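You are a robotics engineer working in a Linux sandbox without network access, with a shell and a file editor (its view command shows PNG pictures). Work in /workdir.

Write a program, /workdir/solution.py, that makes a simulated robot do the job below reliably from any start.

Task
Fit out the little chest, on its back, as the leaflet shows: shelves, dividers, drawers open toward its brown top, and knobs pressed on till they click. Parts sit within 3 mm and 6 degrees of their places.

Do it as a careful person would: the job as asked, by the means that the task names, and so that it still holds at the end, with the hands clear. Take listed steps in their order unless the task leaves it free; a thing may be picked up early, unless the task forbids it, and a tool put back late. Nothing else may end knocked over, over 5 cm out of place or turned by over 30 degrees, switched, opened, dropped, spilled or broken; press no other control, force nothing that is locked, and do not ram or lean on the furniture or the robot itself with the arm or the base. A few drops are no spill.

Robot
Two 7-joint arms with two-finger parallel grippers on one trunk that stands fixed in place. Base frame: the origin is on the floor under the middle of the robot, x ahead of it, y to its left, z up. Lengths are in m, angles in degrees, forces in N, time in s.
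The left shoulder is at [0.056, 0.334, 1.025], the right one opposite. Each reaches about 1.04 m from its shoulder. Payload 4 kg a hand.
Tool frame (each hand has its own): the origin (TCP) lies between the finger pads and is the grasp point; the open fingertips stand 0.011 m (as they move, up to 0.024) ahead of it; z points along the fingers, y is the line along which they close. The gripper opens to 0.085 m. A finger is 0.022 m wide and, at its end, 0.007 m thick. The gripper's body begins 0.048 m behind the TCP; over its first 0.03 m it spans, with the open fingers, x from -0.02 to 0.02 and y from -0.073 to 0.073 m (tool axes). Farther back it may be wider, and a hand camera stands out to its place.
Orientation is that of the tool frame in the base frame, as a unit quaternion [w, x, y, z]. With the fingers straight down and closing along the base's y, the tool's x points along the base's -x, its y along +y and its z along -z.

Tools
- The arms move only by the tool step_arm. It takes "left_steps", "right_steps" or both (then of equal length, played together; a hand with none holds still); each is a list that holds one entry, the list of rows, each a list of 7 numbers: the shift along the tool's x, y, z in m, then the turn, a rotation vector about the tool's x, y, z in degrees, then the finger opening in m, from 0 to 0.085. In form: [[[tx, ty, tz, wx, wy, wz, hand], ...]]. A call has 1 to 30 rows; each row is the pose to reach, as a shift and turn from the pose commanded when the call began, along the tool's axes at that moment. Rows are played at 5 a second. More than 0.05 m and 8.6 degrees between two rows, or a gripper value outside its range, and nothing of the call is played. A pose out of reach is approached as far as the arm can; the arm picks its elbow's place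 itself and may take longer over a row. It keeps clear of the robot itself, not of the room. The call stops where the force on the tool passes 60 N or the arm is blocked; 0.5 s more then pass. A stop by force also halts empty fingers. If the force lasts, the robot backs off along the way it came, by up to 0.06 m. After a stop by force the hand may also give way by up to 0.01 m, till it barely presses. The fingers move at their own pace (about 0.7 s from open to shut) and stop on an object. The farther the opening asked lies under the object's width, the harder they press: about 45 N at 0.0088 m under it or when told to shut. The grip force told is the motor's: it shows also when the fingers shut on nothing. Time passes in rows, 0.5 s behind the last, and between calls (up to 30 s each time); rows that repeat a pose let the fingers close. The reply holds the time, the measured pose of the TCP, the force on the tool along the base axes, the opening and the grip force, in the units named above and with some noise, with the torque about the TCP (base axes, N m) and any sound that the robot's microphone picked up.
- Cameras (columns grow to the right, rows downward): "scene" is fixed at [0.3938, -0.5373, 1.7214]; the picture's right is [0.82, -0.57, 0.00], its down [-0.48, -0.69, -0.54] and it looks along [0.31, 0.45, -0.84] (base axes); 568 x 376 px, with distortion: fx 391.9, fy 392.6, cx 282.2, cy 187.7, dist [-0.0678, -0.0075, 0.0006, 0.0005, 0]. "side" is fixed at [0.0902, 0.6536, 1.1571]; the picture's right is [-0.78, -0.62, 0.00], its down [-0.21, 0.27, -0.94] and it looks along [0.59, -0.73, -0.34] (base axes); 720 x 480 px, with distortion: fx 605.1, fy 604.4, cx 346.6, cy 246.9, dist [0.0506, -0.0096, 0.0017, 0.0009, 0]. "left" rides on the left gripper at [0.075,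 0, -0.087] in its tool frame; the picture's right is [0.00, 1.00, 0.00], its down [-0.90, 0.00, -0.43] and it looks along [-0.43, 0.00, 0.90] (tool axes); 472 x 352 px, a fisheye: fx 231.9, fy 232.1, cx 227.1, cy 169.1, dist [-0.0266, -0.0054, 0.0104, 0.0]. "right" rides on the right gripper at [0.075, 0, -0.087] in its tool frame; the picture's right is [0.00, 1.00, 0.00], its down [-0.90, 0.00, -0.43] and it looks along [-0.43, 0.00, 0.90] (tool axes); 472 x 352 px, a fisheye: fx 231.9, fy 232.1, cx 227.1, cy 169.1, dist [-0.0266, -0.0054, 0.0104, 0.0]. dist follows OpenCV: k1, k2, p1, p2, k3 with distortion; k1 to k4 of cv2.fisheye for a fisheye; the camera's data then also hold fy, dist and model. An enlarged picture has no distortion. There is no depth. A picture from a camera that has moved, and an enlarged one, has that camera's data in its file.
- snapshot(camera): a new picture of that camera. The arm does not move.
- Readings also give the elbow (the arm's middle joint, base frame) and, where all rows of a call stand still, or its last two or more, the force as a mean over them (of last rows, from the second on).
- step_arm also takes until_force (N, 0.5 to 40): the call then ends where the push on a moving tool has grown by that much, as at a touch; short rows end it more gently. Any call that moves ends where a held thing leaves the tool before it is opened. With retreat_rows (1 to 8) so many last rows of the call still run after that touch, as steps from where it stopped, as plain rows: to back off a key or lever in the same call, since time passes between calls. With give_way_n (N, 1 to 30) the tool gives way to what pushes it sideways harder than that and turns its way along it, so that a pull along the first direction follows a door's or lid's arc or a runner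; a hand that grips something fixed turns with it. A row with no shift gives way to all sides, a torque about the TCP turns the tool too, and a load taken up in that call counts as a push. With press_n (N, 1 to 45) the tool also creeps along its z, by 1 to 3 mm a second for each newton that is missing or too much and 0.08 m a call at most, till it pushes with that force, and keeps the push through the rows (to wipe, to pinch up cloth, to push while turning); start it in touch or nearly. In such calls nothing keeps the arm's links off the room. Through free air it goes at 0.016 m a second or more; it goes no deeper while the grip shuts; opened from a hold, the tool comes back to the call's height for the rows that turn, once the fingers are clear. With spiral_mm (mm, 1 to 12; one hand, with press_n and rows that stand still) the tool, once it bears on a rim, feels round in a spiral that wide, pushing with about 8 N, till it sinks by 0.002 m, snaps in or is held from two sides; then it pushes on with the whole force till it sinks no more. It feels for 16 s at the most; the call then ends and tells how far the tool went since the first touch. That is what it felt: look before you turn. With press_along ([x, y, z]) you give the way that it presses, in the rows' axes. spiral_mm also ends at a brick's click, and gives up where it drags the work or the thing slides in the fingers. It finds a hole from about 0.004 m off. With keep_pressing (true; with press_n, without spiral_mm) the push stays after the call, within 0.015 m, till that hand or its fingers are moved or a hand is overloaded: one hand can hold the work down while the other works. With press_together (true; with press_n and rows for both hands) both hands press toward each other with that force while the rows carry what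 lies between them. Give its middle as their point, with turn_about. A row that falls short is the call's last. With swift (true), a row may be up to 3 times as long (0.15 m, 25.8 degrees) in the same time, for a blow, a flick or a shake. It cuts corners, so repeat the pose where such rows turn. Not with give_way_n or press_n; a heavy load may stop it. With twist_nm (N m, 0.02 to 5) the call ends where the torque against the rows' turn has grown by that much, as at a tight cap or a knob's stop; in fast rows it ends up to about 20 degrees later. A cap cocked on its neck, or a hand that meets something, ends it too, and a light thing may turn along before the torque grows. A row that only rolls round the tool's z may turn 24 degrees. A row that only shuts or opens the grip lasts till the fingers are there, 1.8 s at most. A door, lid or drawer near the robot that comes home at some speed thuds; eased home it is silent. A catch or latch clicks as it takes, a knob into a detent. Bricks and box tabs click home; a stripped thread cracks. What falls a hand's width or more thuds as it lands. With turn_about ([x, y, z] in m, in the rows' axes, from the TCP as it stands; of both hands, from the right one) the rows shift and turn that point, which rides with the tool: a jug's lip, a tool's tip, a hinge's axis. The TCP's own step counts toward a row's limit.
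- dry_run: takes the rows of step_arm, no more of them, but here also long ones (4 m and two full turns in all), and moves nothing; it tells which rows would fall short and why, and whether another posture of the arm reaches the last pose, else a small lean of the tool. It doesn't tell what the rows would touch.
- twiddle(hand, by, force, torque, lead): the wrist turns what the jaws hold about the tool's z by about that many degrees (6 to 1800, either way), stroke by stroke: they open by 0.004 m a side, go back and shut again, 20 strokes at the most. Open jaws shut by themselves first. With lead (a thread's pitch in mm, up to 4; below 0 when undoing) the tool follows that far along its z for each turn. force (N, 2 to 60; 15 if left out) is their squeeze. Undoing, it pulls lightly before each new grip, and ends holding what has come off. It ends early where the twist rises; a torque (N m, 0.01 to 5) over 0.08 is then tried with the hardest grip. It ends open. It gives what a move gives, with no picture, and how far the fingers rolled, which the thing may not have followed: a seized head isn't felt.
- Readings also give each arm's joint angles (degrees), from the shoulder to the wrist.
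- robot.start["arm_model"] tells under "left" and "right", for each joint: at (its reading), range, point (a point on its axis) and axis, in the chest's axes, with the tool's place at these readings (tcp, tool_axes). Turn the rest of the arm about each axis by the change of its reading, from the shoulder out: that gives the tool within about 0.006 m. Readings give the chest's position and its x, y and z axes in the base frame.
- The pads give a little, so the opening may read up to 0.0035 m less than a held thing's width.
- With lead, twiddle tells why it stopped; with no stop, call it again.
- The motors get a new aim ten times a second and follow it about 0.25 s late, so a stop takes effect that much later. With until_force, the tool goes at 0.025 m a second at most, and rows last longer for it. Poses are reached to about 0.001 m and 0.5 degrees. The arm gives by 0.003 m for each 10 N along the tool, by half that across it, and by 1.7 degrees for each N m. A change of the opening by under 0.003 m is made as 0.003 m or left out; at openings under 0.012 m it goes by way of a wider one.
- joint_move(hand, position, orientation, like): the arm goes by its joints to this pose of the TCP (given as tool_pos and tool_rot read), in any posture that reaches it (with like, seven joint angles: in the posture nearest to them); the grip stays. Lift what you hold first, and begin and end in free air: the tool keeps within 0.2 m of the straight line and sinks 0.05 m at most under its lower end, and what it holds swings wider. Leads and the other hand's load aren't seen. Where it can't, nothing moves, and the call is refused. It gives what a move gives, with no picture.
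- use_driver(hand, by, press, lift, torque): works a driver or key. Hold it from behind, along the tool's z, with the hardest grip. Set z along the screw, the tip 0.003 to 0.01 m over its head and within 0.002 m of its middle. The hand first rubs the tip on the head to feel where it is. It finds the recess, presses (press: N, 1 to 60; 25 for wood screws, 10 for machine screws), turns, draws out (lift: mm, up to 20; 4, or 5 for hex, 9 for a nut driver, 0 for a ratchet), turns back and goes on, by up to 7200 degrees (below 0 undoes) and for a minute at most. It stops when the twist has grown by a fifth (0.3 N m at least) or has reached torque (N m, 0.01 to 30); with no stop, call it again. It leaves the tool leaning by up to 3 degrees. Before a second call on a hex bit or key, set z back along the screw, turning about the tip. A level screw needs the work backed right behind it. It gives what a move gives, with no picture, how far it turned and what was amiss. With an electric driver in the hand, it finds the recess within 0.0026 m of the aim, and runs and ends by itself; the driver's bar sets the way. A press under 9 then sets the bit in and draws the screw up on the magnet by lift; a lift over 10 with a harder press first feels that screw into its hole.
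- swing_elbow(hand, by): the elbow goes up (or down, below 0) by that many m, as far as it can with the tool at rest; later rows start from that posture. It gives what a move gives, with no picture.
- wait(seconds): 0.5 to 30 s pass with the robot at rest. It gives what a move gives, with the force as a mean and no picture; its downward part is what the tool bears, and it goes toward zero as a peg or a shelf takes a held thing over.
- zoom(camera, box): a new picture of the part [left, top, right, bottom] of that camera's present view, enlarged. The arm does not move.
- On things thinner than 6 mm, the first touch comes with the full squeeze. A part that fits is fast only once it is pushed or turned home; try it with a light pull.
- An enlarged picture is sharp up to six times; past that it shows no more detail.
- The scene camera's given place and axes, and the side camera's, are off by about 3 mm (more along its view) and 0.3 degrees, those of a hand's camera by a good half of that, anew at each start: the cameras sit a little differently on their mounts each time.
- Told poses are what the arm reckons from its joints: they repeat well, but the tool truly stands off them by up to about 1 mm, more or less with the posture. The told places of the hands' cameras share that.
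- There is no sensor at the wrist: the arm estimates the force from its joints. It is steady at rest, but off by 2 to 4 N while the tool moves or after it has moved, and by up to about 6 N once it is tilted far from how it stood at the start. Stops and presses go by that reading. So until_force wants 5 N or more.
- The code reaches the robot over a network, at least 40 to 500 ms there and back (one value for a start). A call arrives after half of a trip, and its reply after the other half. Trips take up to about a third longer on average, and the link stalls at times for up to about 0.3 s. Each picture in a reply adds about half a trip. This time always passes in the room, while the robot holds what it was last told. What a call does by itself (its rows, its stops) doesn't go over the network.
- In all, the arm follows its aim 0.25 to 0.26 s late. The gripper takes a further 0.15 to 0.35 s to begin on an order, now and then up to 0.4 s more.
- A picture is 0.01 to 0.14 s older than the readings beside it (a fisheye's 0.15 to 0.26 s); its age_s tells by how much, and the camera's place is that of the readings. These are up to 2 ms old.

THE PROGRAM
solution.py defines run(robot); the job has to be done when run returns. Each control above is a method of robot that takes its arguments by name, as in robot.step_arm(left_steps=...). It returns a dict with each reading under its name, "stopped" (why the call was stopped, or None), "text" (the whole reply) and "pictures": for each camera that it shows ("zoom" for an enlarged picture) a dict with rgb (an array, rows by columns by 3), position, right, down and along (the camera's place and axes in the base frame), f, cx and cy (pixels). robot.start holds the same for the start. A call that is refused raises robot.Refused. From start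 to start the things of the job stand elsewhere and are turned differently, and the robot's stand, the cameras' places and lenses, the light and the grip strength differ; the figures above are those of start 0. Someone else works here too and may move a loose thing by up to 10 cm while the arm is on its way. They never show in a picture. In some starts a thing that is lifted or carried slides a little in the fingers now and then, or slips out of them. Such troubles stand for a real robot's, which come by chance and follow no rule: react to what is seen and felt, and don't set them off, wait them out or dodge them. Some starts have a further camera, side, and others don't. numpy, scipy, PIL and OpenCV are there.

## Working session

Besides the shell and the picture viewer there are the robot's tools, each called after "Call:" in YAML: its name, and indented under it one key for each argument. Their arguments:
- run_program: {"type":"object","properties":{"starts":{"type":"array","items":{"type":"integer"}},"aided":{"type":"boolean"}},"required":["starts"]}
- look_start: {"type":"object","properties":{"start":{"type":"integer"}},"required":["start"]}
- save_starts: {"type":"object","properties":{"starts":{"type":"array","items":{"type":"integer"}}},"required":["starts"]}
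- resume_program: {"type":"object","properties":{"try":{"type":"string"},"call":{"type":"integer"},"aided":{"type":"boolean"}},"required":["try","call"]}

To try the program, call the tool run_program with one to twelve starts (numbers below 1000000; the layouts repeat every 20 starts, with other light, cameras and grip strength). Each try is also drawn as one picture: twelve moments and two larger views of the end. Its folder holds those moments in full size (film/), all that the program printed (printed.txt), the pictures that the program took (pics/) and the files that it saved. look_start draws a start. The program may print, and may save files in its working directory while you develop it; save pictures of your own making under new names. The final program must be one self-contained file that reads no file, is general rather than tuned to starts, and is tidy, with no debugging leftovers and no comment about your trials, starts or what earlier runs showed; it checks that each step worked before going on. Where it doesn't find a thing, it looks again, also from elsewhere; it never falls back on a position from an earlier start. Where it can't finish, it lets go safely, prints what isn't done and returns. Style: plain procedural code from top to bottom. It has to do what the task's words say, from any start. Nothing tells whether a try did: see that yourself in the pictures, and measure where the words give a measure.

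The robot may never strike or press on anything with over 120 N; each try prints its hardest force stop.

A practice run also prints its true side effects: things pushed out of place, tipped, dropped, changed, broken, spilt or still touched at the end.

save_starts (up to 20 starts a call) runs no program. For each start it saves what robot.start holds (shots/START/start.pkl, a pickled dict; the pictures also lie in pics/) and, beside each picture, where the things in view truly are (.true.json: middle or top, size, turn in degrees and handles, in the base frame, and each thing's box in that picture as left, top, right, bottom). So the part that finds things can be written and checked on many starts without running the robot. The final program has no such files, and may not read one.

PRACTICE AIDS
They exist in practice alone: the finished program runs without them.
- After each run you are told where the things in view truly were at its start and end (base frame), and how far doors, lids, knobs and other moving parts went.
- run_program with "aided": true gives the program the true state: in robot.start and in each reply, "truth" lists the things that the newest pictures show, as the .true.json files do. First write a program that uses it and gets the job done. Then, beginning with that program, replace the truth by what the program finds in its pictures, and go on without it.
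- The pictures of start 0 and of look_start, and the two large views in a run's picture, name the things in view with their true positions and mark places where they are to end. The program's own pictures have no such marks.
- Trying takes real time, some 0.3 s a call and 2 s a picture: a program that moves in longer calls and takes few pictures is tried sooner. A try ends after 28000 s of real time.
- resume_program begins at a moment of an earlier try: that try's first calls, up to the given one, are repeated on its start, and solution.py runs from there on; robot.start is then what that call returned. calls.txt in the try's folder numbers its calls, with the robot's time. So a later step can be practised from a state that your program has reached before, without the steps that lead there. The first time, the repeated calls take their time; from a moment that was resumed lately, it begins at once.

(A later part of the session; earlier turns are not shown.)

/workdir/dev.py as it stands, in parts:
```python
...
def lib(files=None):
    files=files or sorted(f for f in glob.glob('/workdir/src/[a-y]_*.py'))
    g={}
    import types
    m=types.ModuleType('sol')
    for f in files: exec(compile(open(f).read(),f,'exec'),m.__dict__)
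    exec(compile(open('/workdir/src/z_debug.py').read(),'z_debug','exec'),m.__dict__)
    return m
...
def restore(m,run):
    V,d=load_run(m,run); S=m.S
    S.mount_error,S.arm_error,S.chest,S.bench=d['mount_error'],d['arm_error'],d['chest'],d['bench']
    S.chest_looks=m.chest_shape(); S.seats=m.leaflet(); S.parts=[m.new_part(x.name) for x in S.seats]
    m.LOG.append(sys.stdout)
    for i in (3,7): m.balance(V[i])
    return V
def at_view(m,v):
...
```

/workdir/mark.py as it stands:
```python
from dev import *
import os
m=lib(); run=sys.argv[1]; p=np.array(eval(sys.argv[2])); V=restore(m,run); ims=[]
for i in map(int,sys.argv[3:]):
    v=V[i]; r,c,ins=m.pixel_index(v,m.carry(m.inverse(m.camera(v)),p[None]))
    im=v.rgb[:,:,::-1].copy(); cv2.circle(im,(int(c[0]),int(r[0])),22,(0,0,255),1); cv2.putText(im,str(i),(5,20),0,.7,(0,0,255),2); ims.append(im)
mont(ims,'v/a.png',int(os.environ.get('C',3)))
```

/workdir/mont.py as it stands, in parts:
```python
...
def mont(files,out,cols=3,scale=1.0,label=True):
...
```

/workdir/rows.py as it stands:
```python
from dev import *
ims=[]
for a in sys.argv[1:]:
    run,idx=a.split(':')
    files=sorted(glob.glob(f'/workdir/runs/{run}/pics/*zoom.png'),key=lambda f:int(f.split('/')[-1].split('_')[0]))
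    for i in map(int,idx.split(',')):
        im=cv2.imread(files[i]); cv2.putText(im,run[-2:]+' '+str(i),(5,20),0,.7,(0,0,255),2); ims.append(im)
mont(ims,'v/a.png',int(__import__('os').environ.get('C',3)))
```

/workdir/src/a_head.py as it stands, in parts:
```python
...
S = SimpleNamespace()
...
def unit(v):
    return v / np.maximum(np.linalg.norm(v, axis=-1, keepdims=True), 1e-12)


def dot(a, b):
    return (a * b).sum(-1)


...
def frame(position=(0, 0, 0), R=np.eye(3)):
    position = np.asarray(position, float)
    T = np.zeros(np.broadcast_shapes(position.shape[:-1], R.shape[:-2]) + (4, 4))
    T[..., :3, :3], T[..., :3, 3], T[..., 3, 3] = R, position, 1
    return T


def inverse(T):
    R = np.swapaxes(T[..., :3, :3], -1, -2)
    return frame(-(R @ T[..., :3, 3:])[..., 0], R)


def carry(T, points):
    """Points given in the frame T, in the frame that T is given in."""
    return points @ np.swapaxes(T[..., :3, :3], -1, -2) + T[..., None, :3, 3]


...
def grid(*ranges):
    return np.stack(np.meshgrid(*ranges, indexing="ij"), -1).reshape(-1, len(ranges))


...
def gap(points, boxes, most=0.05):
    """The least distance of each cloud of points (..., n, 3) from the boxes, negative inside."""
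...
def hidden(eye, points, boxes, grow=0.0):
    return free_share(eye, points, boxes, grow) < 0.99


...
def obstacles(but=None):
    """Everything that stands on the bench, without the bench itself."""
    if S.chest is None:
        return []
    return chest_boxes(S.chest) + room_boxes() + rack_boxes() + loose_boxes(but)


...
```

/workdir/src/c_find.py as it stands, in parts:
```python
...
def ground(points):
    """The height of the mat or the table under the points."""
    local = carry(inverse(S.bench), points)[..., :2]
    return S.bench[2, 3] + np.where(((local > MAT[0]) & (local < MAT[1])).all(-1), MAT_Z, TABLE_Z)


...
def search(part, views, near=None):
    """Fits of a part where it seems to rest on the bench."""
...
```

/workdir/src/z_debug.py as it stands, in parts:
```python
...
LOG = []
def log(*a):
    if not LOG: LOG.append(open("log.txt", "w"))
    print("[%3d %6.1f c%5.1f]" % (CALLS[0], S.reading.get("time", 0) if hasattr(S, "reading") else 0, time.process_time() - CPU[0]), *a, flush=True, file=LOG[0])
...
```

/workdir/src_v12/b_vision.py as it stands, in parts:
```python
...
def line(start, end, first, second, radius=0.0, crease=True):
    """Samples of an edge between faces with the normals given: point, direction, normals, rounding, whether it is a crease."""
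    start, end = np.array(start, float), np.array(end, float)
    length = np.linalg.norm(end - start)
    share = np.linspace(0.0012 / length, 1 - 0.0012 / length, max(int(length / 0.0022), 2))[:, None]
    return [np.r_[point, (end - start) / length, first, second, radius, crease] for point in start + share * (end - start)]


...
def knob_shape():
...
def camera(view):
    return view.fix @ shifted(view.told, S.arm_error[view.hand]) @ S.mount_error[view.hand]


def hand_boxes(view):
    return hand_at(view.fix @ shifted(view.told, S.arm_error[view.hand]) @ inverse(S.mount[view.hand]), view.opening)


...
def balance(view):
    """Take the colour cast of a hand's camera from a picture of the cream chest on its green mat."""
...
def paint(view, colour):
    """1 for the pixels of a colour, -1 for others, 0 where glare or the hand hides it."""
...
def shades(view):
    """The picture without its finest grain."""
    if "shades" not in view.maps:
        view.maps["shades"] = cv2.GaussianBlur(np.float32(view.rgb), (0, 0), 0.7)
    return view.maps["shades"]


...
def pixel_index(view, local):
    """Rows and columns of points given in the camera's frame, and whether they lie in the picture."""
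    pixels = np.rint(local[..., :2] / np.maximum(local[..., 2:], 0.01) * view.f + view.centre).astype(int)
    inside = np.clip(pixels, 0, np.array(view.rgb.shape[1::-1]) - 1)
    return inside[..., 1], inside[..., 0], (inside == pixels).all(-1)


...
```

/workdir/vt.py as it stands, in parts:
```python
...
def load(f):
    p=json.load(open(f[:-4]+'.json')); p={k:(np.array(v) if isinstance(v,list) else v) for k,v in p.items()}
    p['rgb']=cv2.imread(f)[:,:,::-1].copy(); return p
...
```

View /workdir/v/a.png

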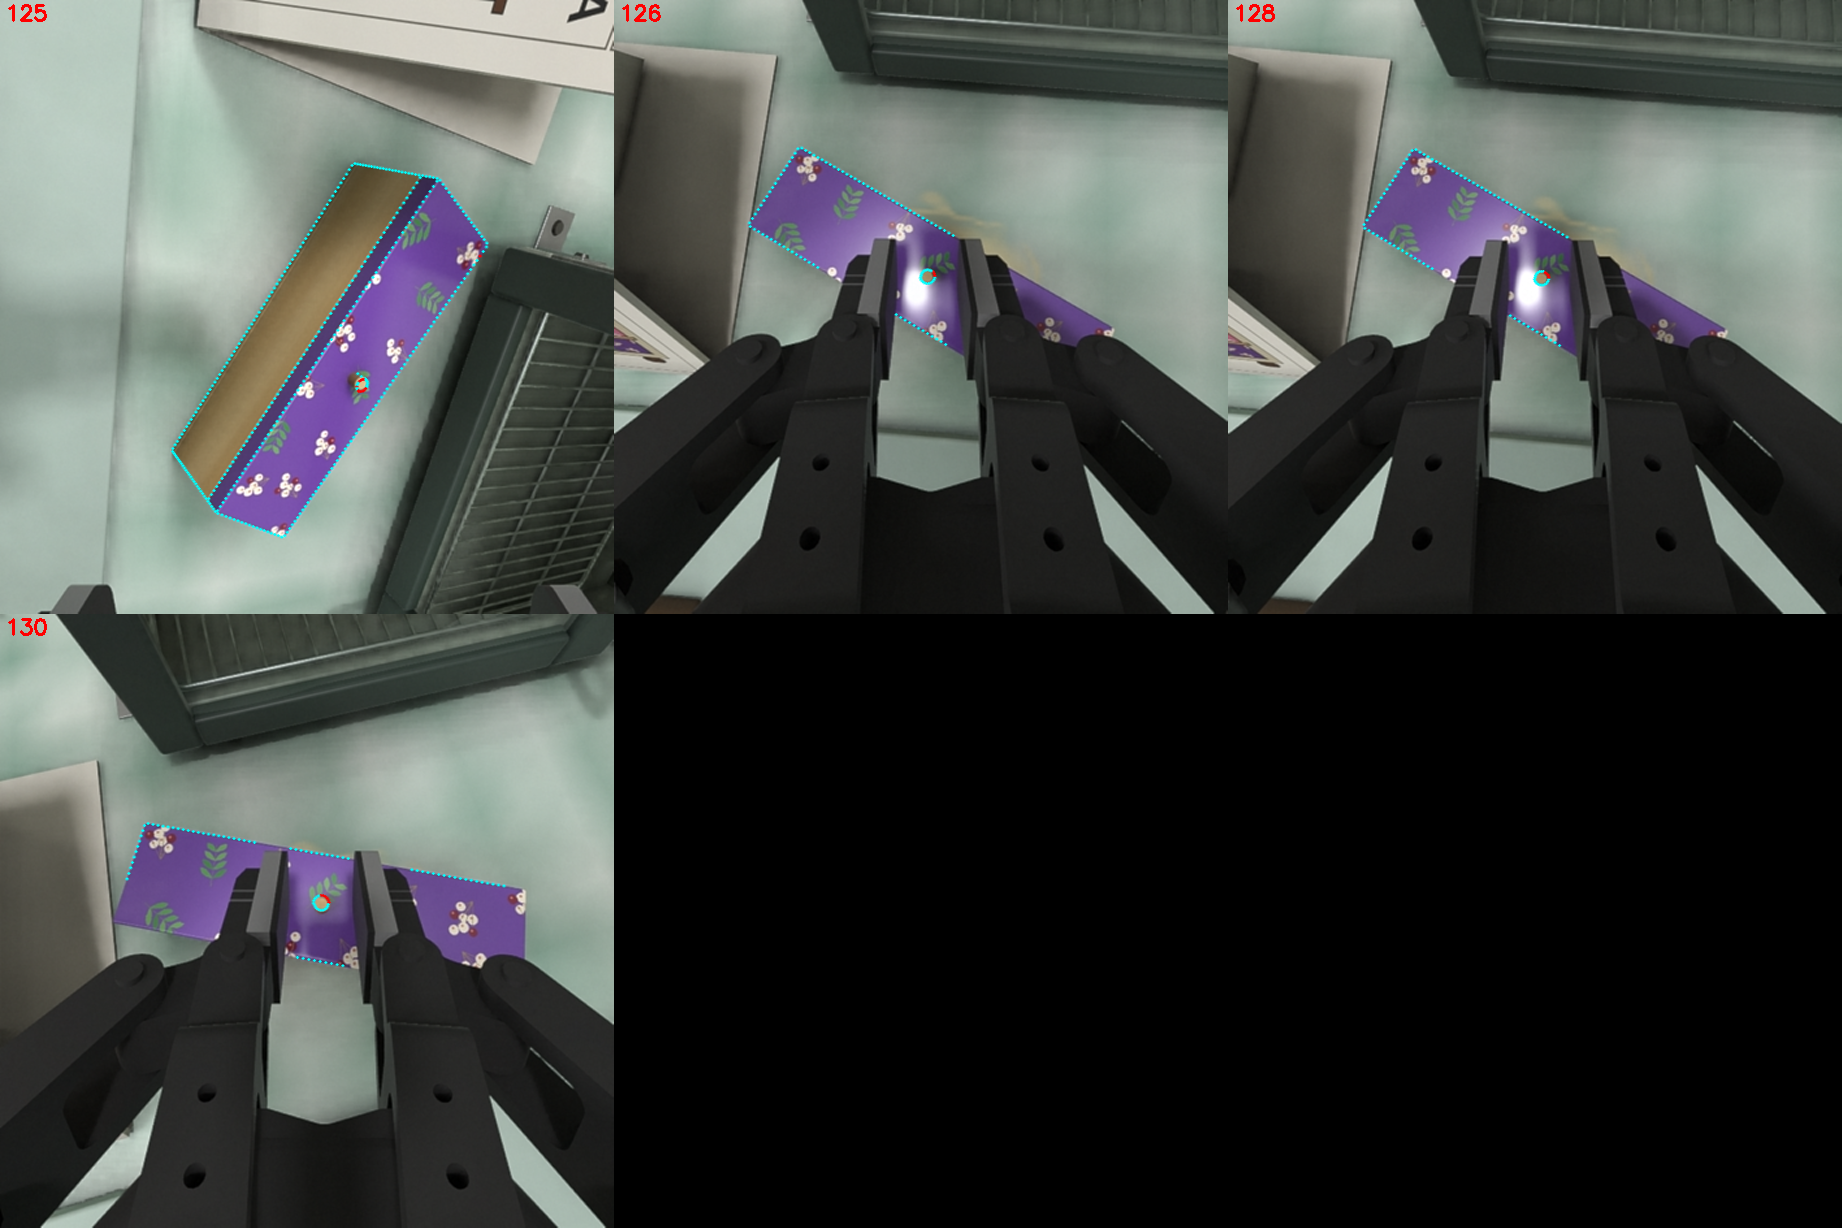

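```bash
cd /workdir && grep -v "   \. [lr] n\|chest left\|chest right\|edge points\|rack" runs/013_start64/log.txt | awk -F'[][]' '{split($2,a," "); if (a[1]>=165 && a[1]<=520) print}' | grep -v "view" | cut -c1-230 | head -50; grep -h "DROPPING" runs/013_start63/log.txt runs/013_start79/log.txt | cut -c1-150;  grep -h "chest \[" runs/013_start63/log.txt runs/013_start79/log.txt | cut -c1-70
```

```text
[170  359.4 c157.2] inspect divider [690.  190.5 796.2] [-0.1 -0.1 -0.3] [(0.6, 1.15), (0.57, 1.08), (0.88, 1.25), (0.52, 0.91), (0.57, 0.89), (0.86, 1.23)]
[170  359.4 c157.6] JOB divider left cost 0 w6 tilt 16,16 seat [729.3  29.1 803.4] [ 0.  -0.   0.1]
[174  367.4 c157.7] take divider backing 0.77 moved (0.47 0.58 1.59 | 0.09 0.04 0.43) flat True
[180  374.9 c157.7] DROPPING divider 0 [690.7 191.1 888.9] [-0.1  0.   0.1]
[182  377.5 c157.7] LOST divider [0.691 0.191 0.801]
[193  393.2 c173.8] hunt 0.100 [0.6906, 0.1911, 0.8014] False v46 divider None [(0.32, 0.37), (0.32, 0.34), (0.45, 0.36), (0.45, 0.37), (0.42, 0.3), (0.36, 0.26)]
[202  423.2 c180.1] hunt 0.200 [0.6906, 0.1911, 0.8014] False v49 divider [681.9 191.2 794.8] [  0.5  -2.5 178.2] [(0.48, 0.62), (0.5, 0.48), (0.53, 0.54), (0.6, 0.59), (0.6, 0.65), (0.59, 0.65)]
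[205  433.6 c182.3] inspect divider None [(0.22, 0.54), (0.27, 0.5), (0.24, 0.44), (0.43, 0.73), (0.43, 0.75), (0.43, 0.74)]
[214  448.1 c198.6] hunt 0.100 [0.6906, 0.1911, 0.8014] False v53 divider None [(0.38, 0.43), (0.34, 0.41), (0.34, 0.45), (0.45, 0.45), (0.44, 0.46), (0.45, 0.45)]
[217  468.5 c199.6] inspect divider [690.1 235.5 796.6] [  0.1  -0.  179.8] [(0.87, 1.12), (0.53, 0.86), (0.87, 1.12), (0.34, 0.7), (0.41, 0.71), (0.85, 1.1)]
[217  468.5 c199.9] JOB divider left cost 0 w6 tilt 16,16 seat [729.3  29.1 803.4] [ 0.  -0.   0.1]
[221  476.6 c200.0] take divider backing 0.79 moved (0.36 0.25 1.25 | 0.07 -0.06 0.31) flat True
[230  486.8 c200.2]    hold divider backing 0.73 (-0.56 -0.26 -1.12 | 0.10 0.21 0.01)
[231  489.7 c200.2]    peck [0. 0. 0.] reached [ 0.1   0.04 -0.61 -0.02  0.22 -0.19]
[234  491.0 c200.4]    hold divider backing 0.68 (0.23 -0.20 0.69 | 0.06 -0.28 0.05)
[234  491.0 c200.4]    inside (0.25 0.11 44.02 | 0.04 0.06 -0.16)
[236  496.0 c200.4]    peck [0. 0. 0.] reached [-0.26  0.03 -0.42 -0.03  0.33 -0.19]
[241  500.7 c200.9]    best divider [0.87 0.64 0.52 0.52 0.55 0.86 0.87 0.88 0.55 0.5  0.49]
[241  500.7 c200.9]    seated? divider (0.90 0.64 0.01 | 1.62 -0.06 0.16)
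[241  500.7 c200.9] DONE divider
[257  532.4 c207.9] inspect divider None [(0.12, 0.57), (0.07, 0.58), (0.23, 0.4), (0.55, 0.59), (0.9, 1.16), (0.47, 0.38)]
[270  556.1 c221.2] hunt 0.100 [0.6786, 0.0067, 0.8007] False v69 divider None [(0.14, -0.37), (0.15, -0.38), (0.13, -0.37), (0.38, 0.21), (0.4, 0.21), (0.39, 0.16)]
[283  592.3 c226.9] hunt 0.200 [0.6786, 0.0067, 0.8007] False v72 divider [677.8 190.5 799.2] [-2.1 -0.5 -0.4] [(0.54, 0.62), (0.48, 0.46), (0.59, 0.54), (0.6, 0.53), (0.6, 0.53), (0.61, 0.53)]
[286  600.6 c228.9] inspect divider None [(0.29, 0.5), (0.29, 0.57), (0.23, 0.35), (0.42, 0.57), (0.42, 0.56), (0.43, 0.58)]
[299  622.9 c242.6] hunt 0.100 [0.6786, 0.0067, 0.8007] False v76 divider None [(0.14, -0.41), (0.14, -0.42), (0.16, -0.4), (0.4, 0.17), (0.38, 0.28), (0.4, 0.26)]
[314  664.5 c249.9] inspect divider None [(0.23, 0.61), (0.0, 0.75), (0.18, 0.23), (0.9, 0.99), (0.54, 0.61), (0.91, 1.07)]
[325  682.5 c264.4] hunt 0.100 [0.6781, 0.0073, 0.7979] False v84 divider None [(0.15, -0.42), (0.13, -0.42), (0.15, -0.4), (0.42, 0.32), (0.54, 0.24), (0.41, 0.29)]
[340  722.8 c270.5] hunt 0.200 [0.6781, 0.0073, 0.7979] False v87 divider [680.7 191.  798.1] [ 0.  -0.  -3.8] [(0.53, 0.58), (0.44, 0.51), (0.45, 0.5), (0.53, 0.58), (0.53, 0.57), (0.53, 0.58)]
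[343  732.8 c272.6] inspect divider None [(0.33, 0.51), (0.39, 0.58), (0.23, 0.29), (0.43, 0.6), (0.44, 0.65), (0.41, 0.66)]
[356  755.0 c285.9] hunt 0.100 [0.6781, 0.0073, 0.7979] False v91 divider None [(0.14, -0.44), (0.13, -0.46), (0.13, -0.49), (0.5, 0.04), (0.51, 0.06), (0.51, 0.02)]
[379  813.6 c307.0] hunt 0.130 [0.6803, 0.0011, 0.8014] False v98 divider None [(0.18, -0.37), (0.18, -0.36), (0.18, -0.36), (0.34, 0.37), (0.35, 0.36), (0.34, 0.36)]
[416  897.0 c335.3] hunt 0.130 [0.6803, 0.0011, 0.8014] False v109 divider None [(0.14, -0.35), (0.18, -0.32), (0.16, -0.32), (0.41, 0.36), (0.33, 0.27), (0.34, 0.41)]
[433  943.8 c344.5] inspect divider None [(0.11, 0.44), (0.13, 0.62), (0.41, 0.67), (0.83, 0.97), (0.4, 1.06), (0.47, 0.18)]
[444  964.1 c357.7] hunt 0.100 [0.681, -0.0073, 0.8034] False v117 divider None [(0.18, -0.34), (0.17, -0.32), (0.18, -0.31), (0.54, 0.27), (0.54, 0.16), (0.55, 0.16)]
[457 1001.4 c363.7] hunt 0.200 [0.681, -0.0073, 0.8034] False v120 divider [678.6 190.6 798.5] [-1.7 -0.1 -0.9] [(0.51, 0.62), (0.48, 0.53), (0.49, 0.51), (0.6, 0.58), (0.6, 0.58), (0.59, 0.58)]
[460 1010.5 c365.7] inspect divider None [(0.3, 0.49), (0.31, 0.49), (0.23, 0.36), (0.43, 0.59), (0.4, 0.62), (0.42, 0.74)]
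[473 1033.7 c379.8] hunt 0.100 [0.681, -0.0073, 0.8034] False v124 divider None [(0.17, -0.45), (0.17, -0.4), (0.16, -0.41), (0.41, 0.23), (0.42, 0.2), (0.41, 0.27)]
[498 1093.5 c403.2] hunt 0.130 [0.6803, 0.0011, 0.8014] False v131 divider None [(0.14, -0.43), (0.16, -0.42), (0.17, -0.41), (0.33, 0.35), (0.33, 0.34), (0.31, 0.37)]
[513 1140.8 c412.7] inspect divider [ 864.4 -142.9  765.3] [-89.9   0.1  87.7] [(0.28, -0.01), (0.28, 0.0), (0.48, 0.52), (0.75, 0.56), (0.65, 0.69), (0.82, 0.57)]
[513 1140.8 c421.1] JOB divider None
[513 1140.8 c424.5] SHOVE divider None
[516 1157.8 c425.5] inspect divider [ 870.6 -141.9  763.6] [-90.   -0.   87.2] [(0.42, 0.28), (0.42, 0.27), (0.42, 0.28), (0.47, 0.11), (0.5, 0.13), (0.76, 0.99)]
[516 1157.8 c433.8] JOB divider None
[516 1157.8 c437.3] SHOVE divider None
[519 1172.8 c438.4] inspect divider [ 871.8 -142.1  763.7] [89.9  0.  87.2] [(0.42, 0.28), (0.34, 0.19), (0.43, 0.16), (0.29, 0.57), (0.5, 0.67), (0.82, 0.96)]
[519 1172.8 c447.7] JOB divider None
[519 1172.8 c451.1] SHOVE divider None
[404  742.8 c229.7] DROPPING green 14 [ 650.9 -192.4  906.5] [  0.   -0.1 -47.5]
[514  907.9 c253.8] DROPPING knob 24 [530.6 -49.9 877.6] [  0.    0.1 -74.9]
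[610 1087.3 c295.6] DROPPING knob 7 [524.4 230.1 861.6] [  0.3   1.  137.8]
[106  245.4 c143.4] DROPPING divider 24 [ 729.4 -126.8  888.7] [0.  0.1 0. ]
[147  342.0 c167.1] DROPPING divider 0 [690.6  90.1 887.8] [ 0.  -0.3  0. ]
[201  439.2 c179.3] DROPPING divider 24 [729.4 -71.7 886.9] [ 0.  -0.1 -0.2]
[247  546.5 c204.1] DROPPING red 0 [ 553.  -380.2  920.6] [-0.   0.  97.5]
[ 37   81.2 c  2.5] chest [579.3 -50.  830.4] [-0.  0.  0.] arm [-0.95
[ 37   89.4 c  2.4] chest [ 680.1 -100.1  830.5] [-0.   0.  -0.1] arm 
```

```bash
cd /workdir && C=4 python3 mark.py 013_start64 "(0.678,0.191,0.799)" 43 46 47 48 49 50 51 52 | tail -3
```

```text
(no output)
```

View /workdir/v/a.png

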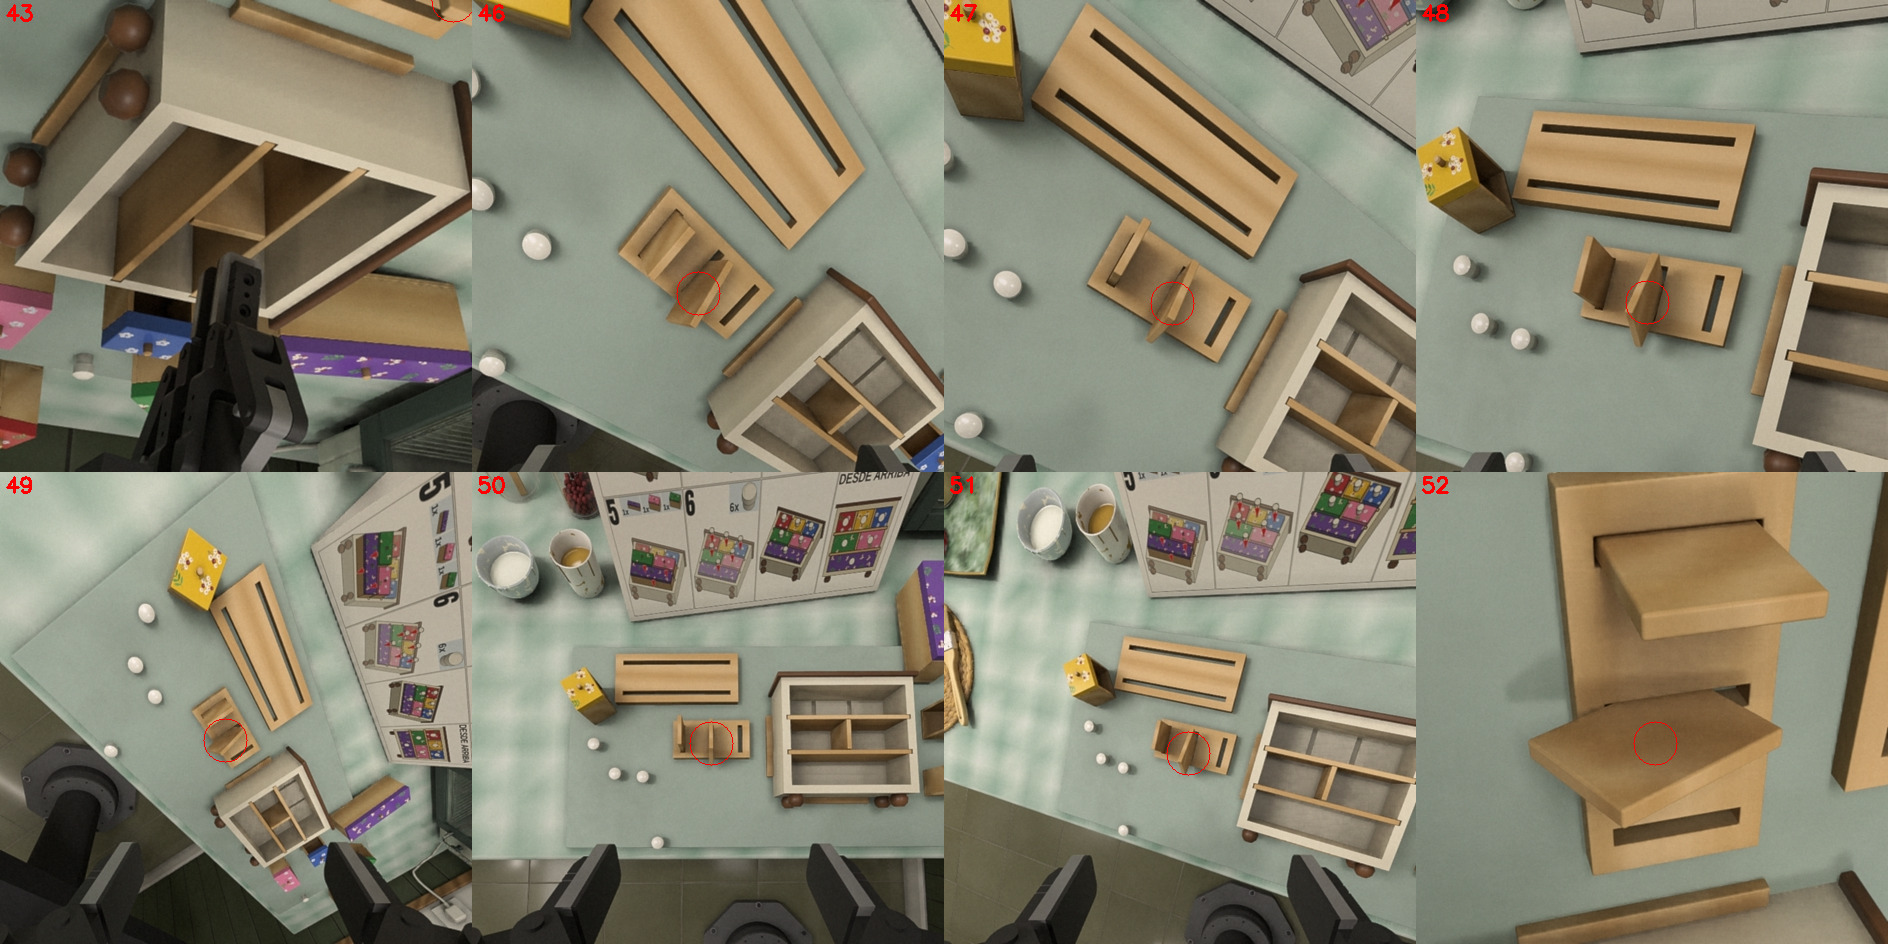

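```bash
cd /workdir && grep -v "   \. [lr] n\|chest left\|chest right\|edge points\|rack" runs/013_start71/log.txt | awk -F'[][]' '{split($2,a," "); if (a[1]>=698 && a[1]<=760) print}' | cut -c1-230 | head -30
```

```text
[701 1300.5 c277.1]    . view 168 right f1075
[701 1300.5 c279.3] inspect knob None [(0.25, 0.09), (0.23, 0.23), (0.6, 0.04), (0.62, 0.06), (0.37, 0.34), (0.38, 0.36)]
[704 1308.1 c279.5]    . view 169 right f478
[707 1312.0 c279.7]    . view 170 right f474
[710 1316.6 c279.9]    . view 171 right f494
[710 1316.6 c290.1] hunt 0.100 [0.5706, -0.1705, 0.7776] False v169 knob [ 571.5 -173.3  777.7] [180.   90.  149.8] [(0.52, 0.57), (0.48, 0.54), (0.51, 0.55), (0.74, 0.44), (0.54, 0.58), (0.54, 0.48)]
[713 1330.0 c290.2]    . view 172 right f1078
[713 1330.0 c292.5] inspect knob None [(0.18, 0.26), (0.24, 0.26), (0.58, 0.11), (0.6, 0.11), (0.36, 0.39), (0.32, 0.36)]
[716 1337.8 c292.7]    . view 173 right f290
[719 1343.1 c292.9]    . view 174 right f292
[722 1347.8 c293.1]    . view 175 right f288
[722 1347.8 c303.1] hunt 0.200 [0.5706, -0.1705, 0.7776] False v173 knob [ 571.8 -171.2  777.4] [ 0. -0. -0.] [(0.64, 0.54), (0.59, 0.59), (0.59, 0.58), (0.62, 0.54), (0.62, 0.54), (0.62, 0.54)]
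[725 1361.8 c303.3]    . view 176 right f1099
[725 1361.8 c305.6] inspect knob None [(0.3, 0.08), (0.26, 0.11), (0.24, 0.17), (0.35, 0.26), (0.37, 0.22), (0.37, 0.19)]
[728 1369.2 c305.9]    . view 177 right f482
[731 1373.9 c306.1]    . view 178 right f477
[734 1379.3 c306.3]    . view 179 right f473
[734 1379.3 c316.5] hunt 0.100 [0.5706, -0.1705, 0.7776] False v177 knob [ 571.6 -173.3  777.3] [  0.   90.  -30.1] [(0.48, 0.52), (0.49, 0.54), (0.43, 0.54), (0.73, 0.4), (0.51, 0.52), (0.53, 0.48)]
[737 1393.4 c316.7]    . view 180 right f1098
[737 1393.4 c319.1] inspect knob [ 572.2 -174.3  779.5] [180.  90. 150.] [(0.27, 0.16), (0.16, -0.09), (0.65, 0.34), (0.67, 0.32), (0.67, 0.32), (0.41, 0.13)]
[737 1393.4 c320.8] JOB knob right cost 0 w18 tilt 8,8 STAGE [ 570.1 -170.2  778.3] [150.  90.   0.]
[741 1409.0 c320.8]    . view 181 right f1083
[741 1409.0 c320.9] take knob backing 0.67 moved (0.90 0.07 -1.82 | -0.36 -0.02 -0.00) flat True
[749 1423.1 c320.9]    . view 182 right f671
[749 1423.1 c321.0]    hold knob backing 0.78 (-0.67 0.01 -0.61 | 0.03 0.49 0.00)
[757 1435.9 c321.1]    . view 183 right f1103
[757 1435.9 c323.5] inspect knob [ 569.  -170.7  779.3] [-180.   90.   28.] [(0.24, 0.17), (0.3, 0.4), (0.69, 0.52), (0.7, 0.52), (0.7, 0.52), (0.7, 0.52)]
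[757 1435.9 c323.9] JOB knob left cost 0 w18 tilt 65,25 seat [729.1  49.7 850.7] [  -0.     0.  -135.1]
```

```bash
cd /workdir && C=4 python3 rows.py 013_start71:168,169,172,176,180,181,183,171; grep -n "JOB knob" runs/013_start71/log.txt | cut -c1-140
```

```text
786:[516  936.9 c225.3] JOB knob right cost 0 w18 tilt 8,8 seat [631.1  49.8 850.7] [  0.    0.  -75.1]
824:[543  988.9 c237.3] JOB knob right cost 0 w18 tilt 25,65 STAGE [ 570.1 -170.2  778.3] [30. 90.  0.]
848:[563 1034.6 c240.4] JOB knob right cost 0 w18 tilt 16,16 seat [631.1  49.8 850.7] [  0.    0.  -75.1]
902:[599 1108.0 c259.3] JOB knob right cost 0 w18 tilt 9,8 seat [631.1  49.8 850.7] [  0.    0.  -75.1]
950:[630 1178.9 c266.6] JOB knob left cost 0 w18 tilt 0,0 seat [680.1  91.7 850.7] [   0.     0.  -120.1]
986:[653 1216.2 c270.3] JOB knob left cost 0 w18 tilt 8,8 seat [729.2 105.7 850.7] [  -0.     0.  -135.1]
1022:[676 1258.2 c276.4] JOB knob left cost 0 w18 tilt 8,8 seat [680.1   7.7 850.7] [  -0.     0.  -135.1]
1120:[737 1393.4 c320.8] JOB knob right cost 0 w18 tilt 8,8 STAGE [ 570.1 -170.2  778.3] [150.  90.   0.]
1144:[757 1435.9 c323.9] JOB knob left cost 0 w18 tilt 65,25 seat [729.1  49.7 850.7] [  -0.     0.  -135.1]
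```

View /workdir/v/a.png

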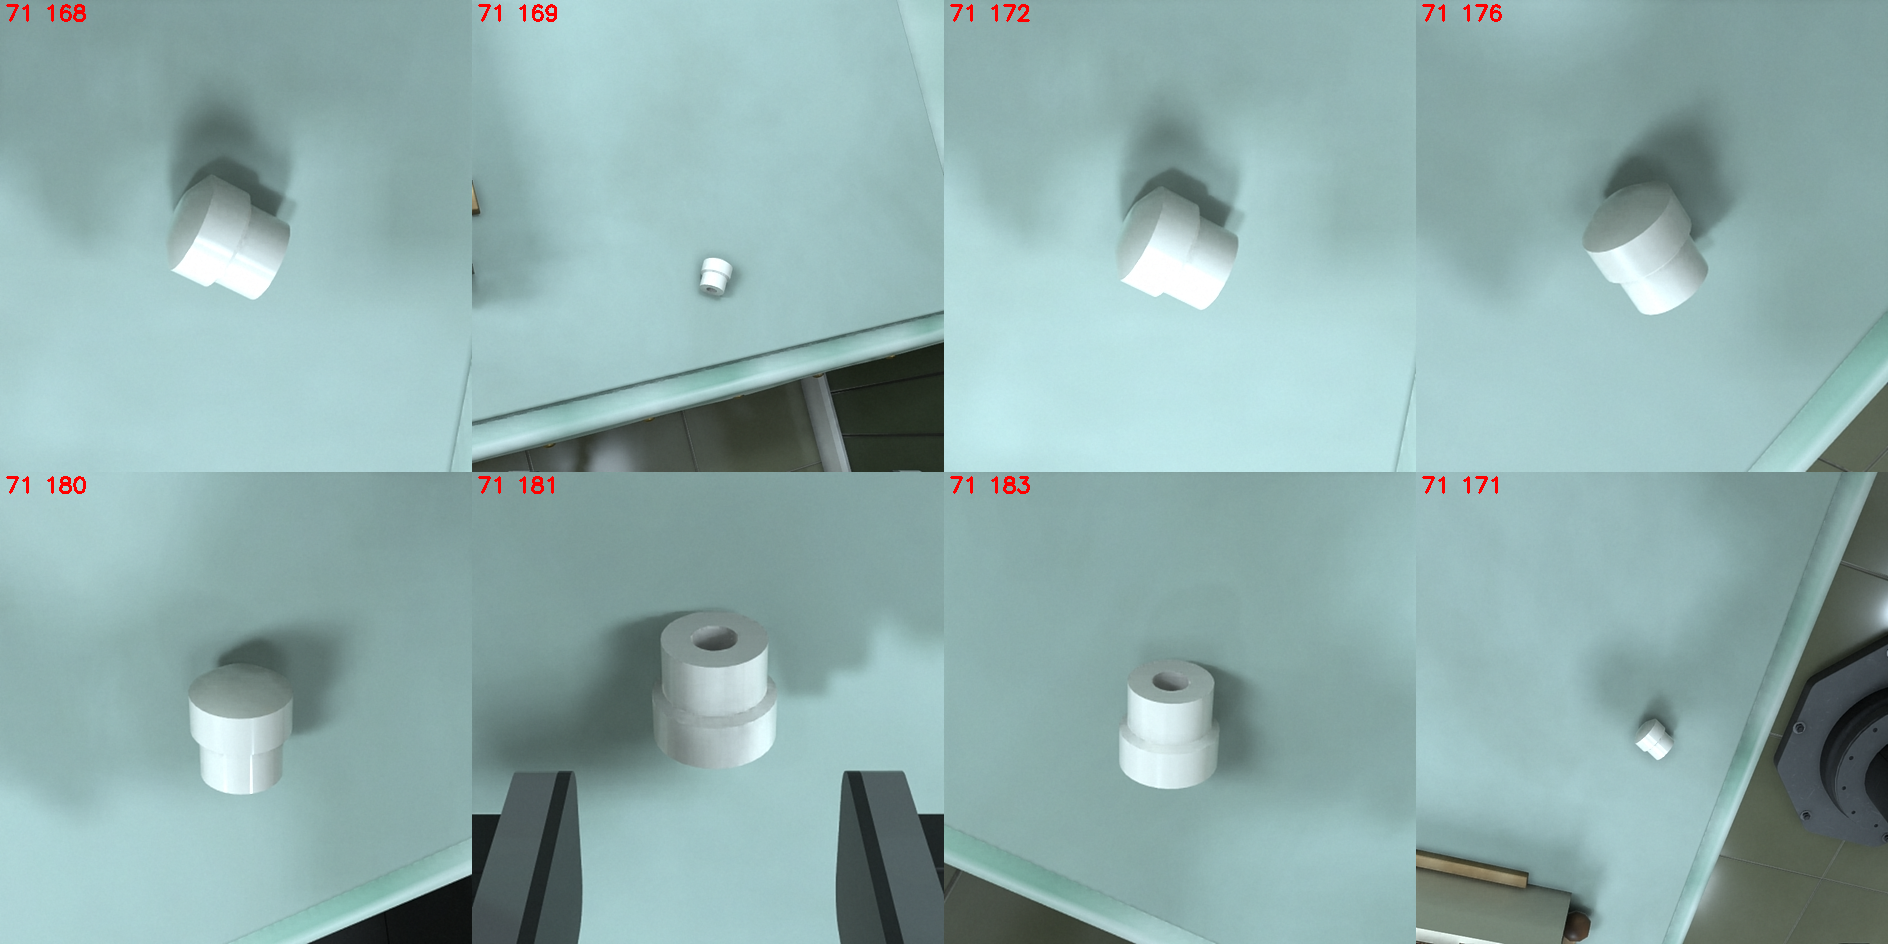

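```bash
cd /workdir && cat > t6.py <<'EOF'
from dev import *
m=lib(); V=restore(m,'013_start71'); S=m.S
print(S.gain)
for i in (1,3,5): m.balance(V[i]); print(i,S.gain['left'])
for i in (6,8,10): m.balance(V[i]); print(i,S.gain['right'])
ims=[]
for i in (168,176,180,181):
    v=V[i]; rgb=np.float32(np.minimum(m.shades(v)*S.gain[v.hand]/255,1)); val=rgb.max(2)
    g=(rgb[...,1]-(rgb[...,0]+rgb[...,2])/2)/(val+.01); sat=(val-rgb.min(2))/val
    print(i,np.median(g),np.median(sat))
    ims+= [np.uint8(rgb[:,:,::-1]*255), cv2.applyColorMap(np.uint8(np.clip(g/0.12,0,1)*255),cv2.COLORMAP_JET), cv2.applyColorMap(np.uint8(np.clip(sat/0.3,0,1)*255),cv2.COLORMAP_JET), cv2.cvtColor(np.uint8((m.paint(v,'white')+1)*127),cv2.COLOR_GRAY2BGR)]
ims=[cv2.resize(i,None,fx=.6,fy=.6) for i in ims]
mont(ims,'v/a.png',4)
EOF
python3 t6.py; cat tint2.py | head -30
```

```text
{'left': array([1.05949515, 1.0159398 , 1.        ]), 'right': array([1.23154533, 1.09959404, 1.        ])}
1 [1.06000772 1.01571474 1.        ]
3 [1.05949515 1.0159398  1.        ]
5 [1.04347967 1.0035451  1.        ]
6 [1.19050561 1.06609363 1.        ]
8 [1.20397905 1.0749813  1.        ]
10 [1.22727973 1.09578547 1.        ]
168 0.082180284 0.08774946
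176 0.08900741 0.09401418
180 0.09030818 0.094864324
181 0.0910455 0.09778879
from dev import *
import os
m=lib(); S=m.S; D=[]
for run in sorted(glob.glob('runs/00[78]_*')):
    run=run.split('/')[1]
    V=restore(m,run); m.LOG[:]=[open(os.devnull,'w')]
    d=[]
    for v in [V[i] for i in (0,1,3,5,7)]:
        px=np.float32(cv2.GaussianBlur(v.rgb,(0,0),1.5)).reshape(-1,3)
        ok=(px.max(1)<250)&(px.min(1)>0.7*px.max(1))&(px.max(1)>60)
        px=px[ok]; g=(px[:,1]-(px[:,0]+px[:,2])/2)/px.max(1)
        sel=px[(g<np.percentile(g,20))&(g>np.percentile(g,4))]
        back=m.carry(S.chest,m.grid(np.linspace(-.065,-.035,6),np.linspace(-.06,.06,20),[-m.DEPTH]))
        r,c,ins=m.pixel_index(v,m.carry(m.inverse(m.camera(v)),back)); b=m.shades(v)[r,c][ins]
        d.append((np.median(sel/sel[:,1:2],0)/np.median(b/b[:,1:2],0))[::2])
    D.append(d)
print(np.round(np.mean(D,0),3),np.round(np.std(D,0),3))
```

View /workdir/v/a.png

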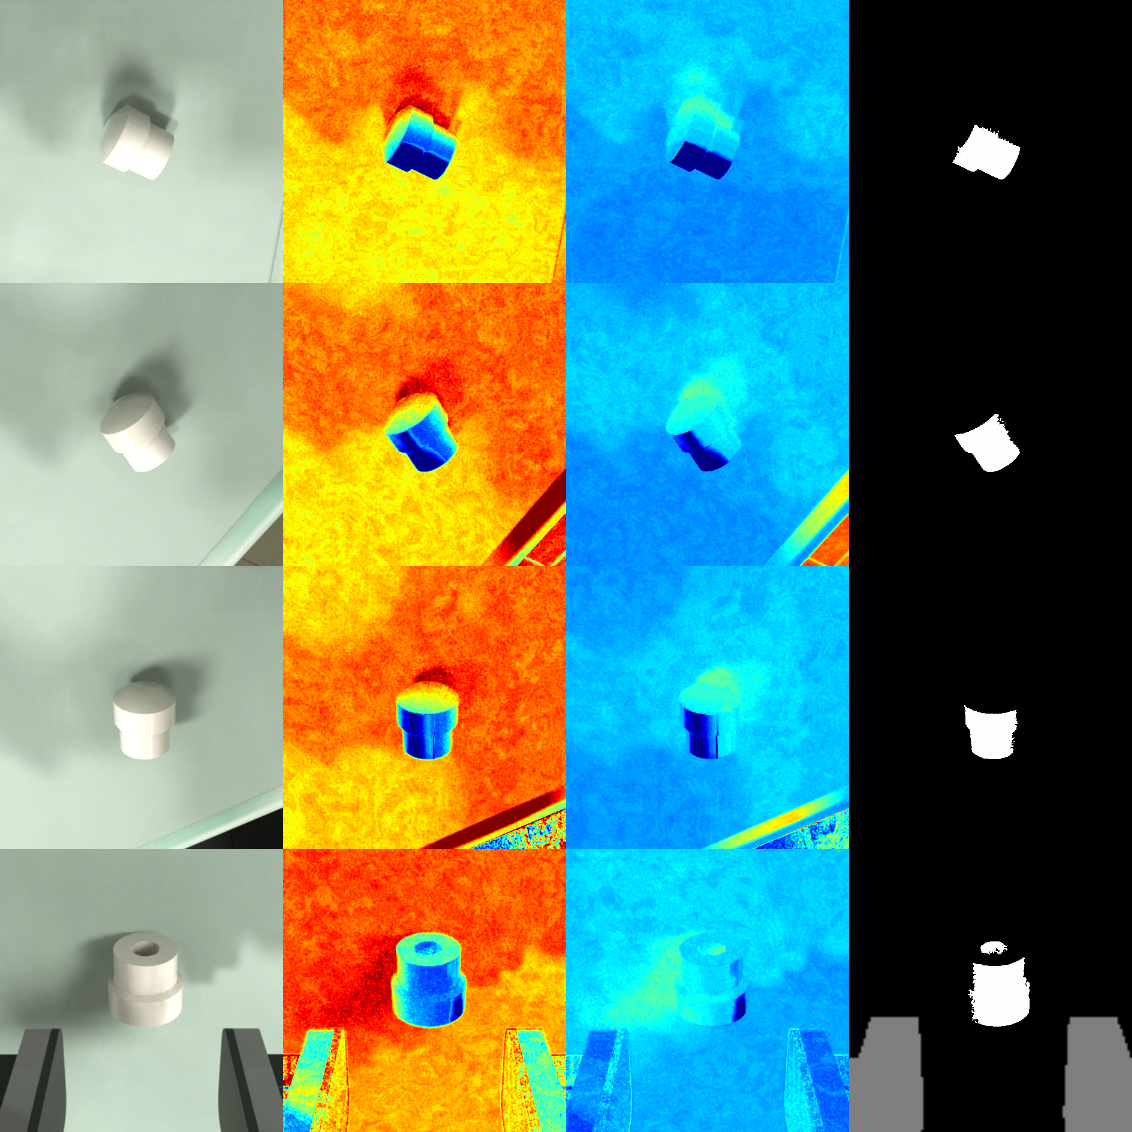

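```bash
cd /workdir && cat > t7.py <<'EOF'
from dev import *
import os,re
m=lib(); S=m.S; K=[];G=[];T=[]
for run in sorted(glob.glob('runs/01[123]_*')):
    run=run.split('/')[1]
    L=open(f'runs/{run}/log.txt').read().split('\n')
    V=restore(m,run); m.LOG[:]=[open(os.devnull,'w')]
    for i in (5,10): m.balance(V[i])
    looks=m.knob_shape(); last=None
    for l in L:
        a=re.search(r'view (\d+)',l)
        if a: last=int(a[1])
        a=re.search(r'inspect knob \[(.*?)\] \[(.*?)\]',l)
        if a:
            p=np.array(a[1].split(),float)/1000; R=m.Rotation.from_euler('xyz',np.array(a[2].split(),float),degrees=True).as_matrix()
            P=m.frame(p,R); v=V[last]; C=m.camera(v)
            rgb=np.minimum(m.shades(v)*S.gain[v.hand]/255,1)
            pts=m.carry(P,looks.face); n=looks.normal@R.T
            ok=(m.dot(n,m.unit(C[:3,3]-pts))>0.3)&~m.hidden(m.carry(m.inverse(P),C[None,:3,3])[0],looks.face+0.001*looks.normal,looks.boxes)
            r,c,ins=m.pixel_index(v,m.carry(m.inverse(C),pts[ok])); K.append(np.c_[rgb[r,c][ins],np.full(ins.sum(),abs(R[2,2]))])
    for i in (2,4,7,9):
        v=V[i]; C=m.camera(v); rgb=np.minimum(m.shades(v)*S.gain[v.hand]/255,1)
        at_view(m,V[12])
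        pts=m.carry(S.bench,m.grid(np.arange(-.15,.32,.012),np.arange(-.55,.48,.012),[0])); pts[:,2]=m.ground(pts)
        ok=~m.hidden(C[:3,3],pts+[0,0,.012],m.obstacles()+m.hand_boxes(v),0.008)&(m.gap(pts[:,None],m.obstacles())>.012)
        r,c,ins=m.pixel_index(v,m.carry(m.inverse(C),pts[ok])); mat=pts[ok][:,2]>S.bench[2,3]+m.TABLE_Z+.003
        G.append(rgb[r,c][ins&mat]); T.append(rgb[r,c][ins&~mat])
pickle.dump((K,G,T),open('v/tints.pkl','wb'))
EOF
python3 t7.py && cat > t8.py <<'EOF'
from dev import *
K,G,T=[np.concatenate(a) for a in pickle.load(open('v/tints.pkl','rb'))]
def f(a): v=a[:,:3].max(1)+.01; return (a[:,1]-a[:,0])/v,(a[:,1]-a[:,2])/v,v
ims=[]
for name,a in (('upright',K[K[:,3]>.9]),('lying',K[K[:,3]<.5]),('mat',G),('table',T)):
    x,y,v=f(a); h=np.histogram2d(y,x,100,[[-.1,.3],[-.15,.25]])[0][::-1]
    im=cv2.applyColorMap(cv2.resize(np.uint8(255*(h/h.max())**.35),None,fx=4,fy=4,interpolation=0),cv2.COLORMAP_JET)
    cv2.line(im,(150,0),(150,400),(255,255,255)); cv2.line(im,(0,300),(400,300),(255,255,255)); cv2.line(im,(150+184,400),(150-216,0),(0,0,255))
    cv2.putText(im,name,(5,20),0,.7,(255,255,255),2); ims.append(im)
    print(name,len(a),[ '%.3f'%(((w*x+(1-w)*y)<t)&(v>.3)).mean() for w,t in ((.5,.042),(.65,.042),(.8,.042),(1,.035),(.8,.035),(.8,.05))])
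mont(ims,'v/a.png',4)
EOF
python3 t8.py
```

```text
upright 9339 ['0.892', '0.942', '0.970', '0.979', '0.952', '0.985']
lying 1439 ['0.777', '0.822', '0.895', '0.910', '0.825', '0.944']
mat 53147 ['0.001', '0.002', '0.002', '0.003', '0.002', '0.003']
table 49244 ['0.041', '0.040', '0.060', '0.058', '0.033', '0.110']
```

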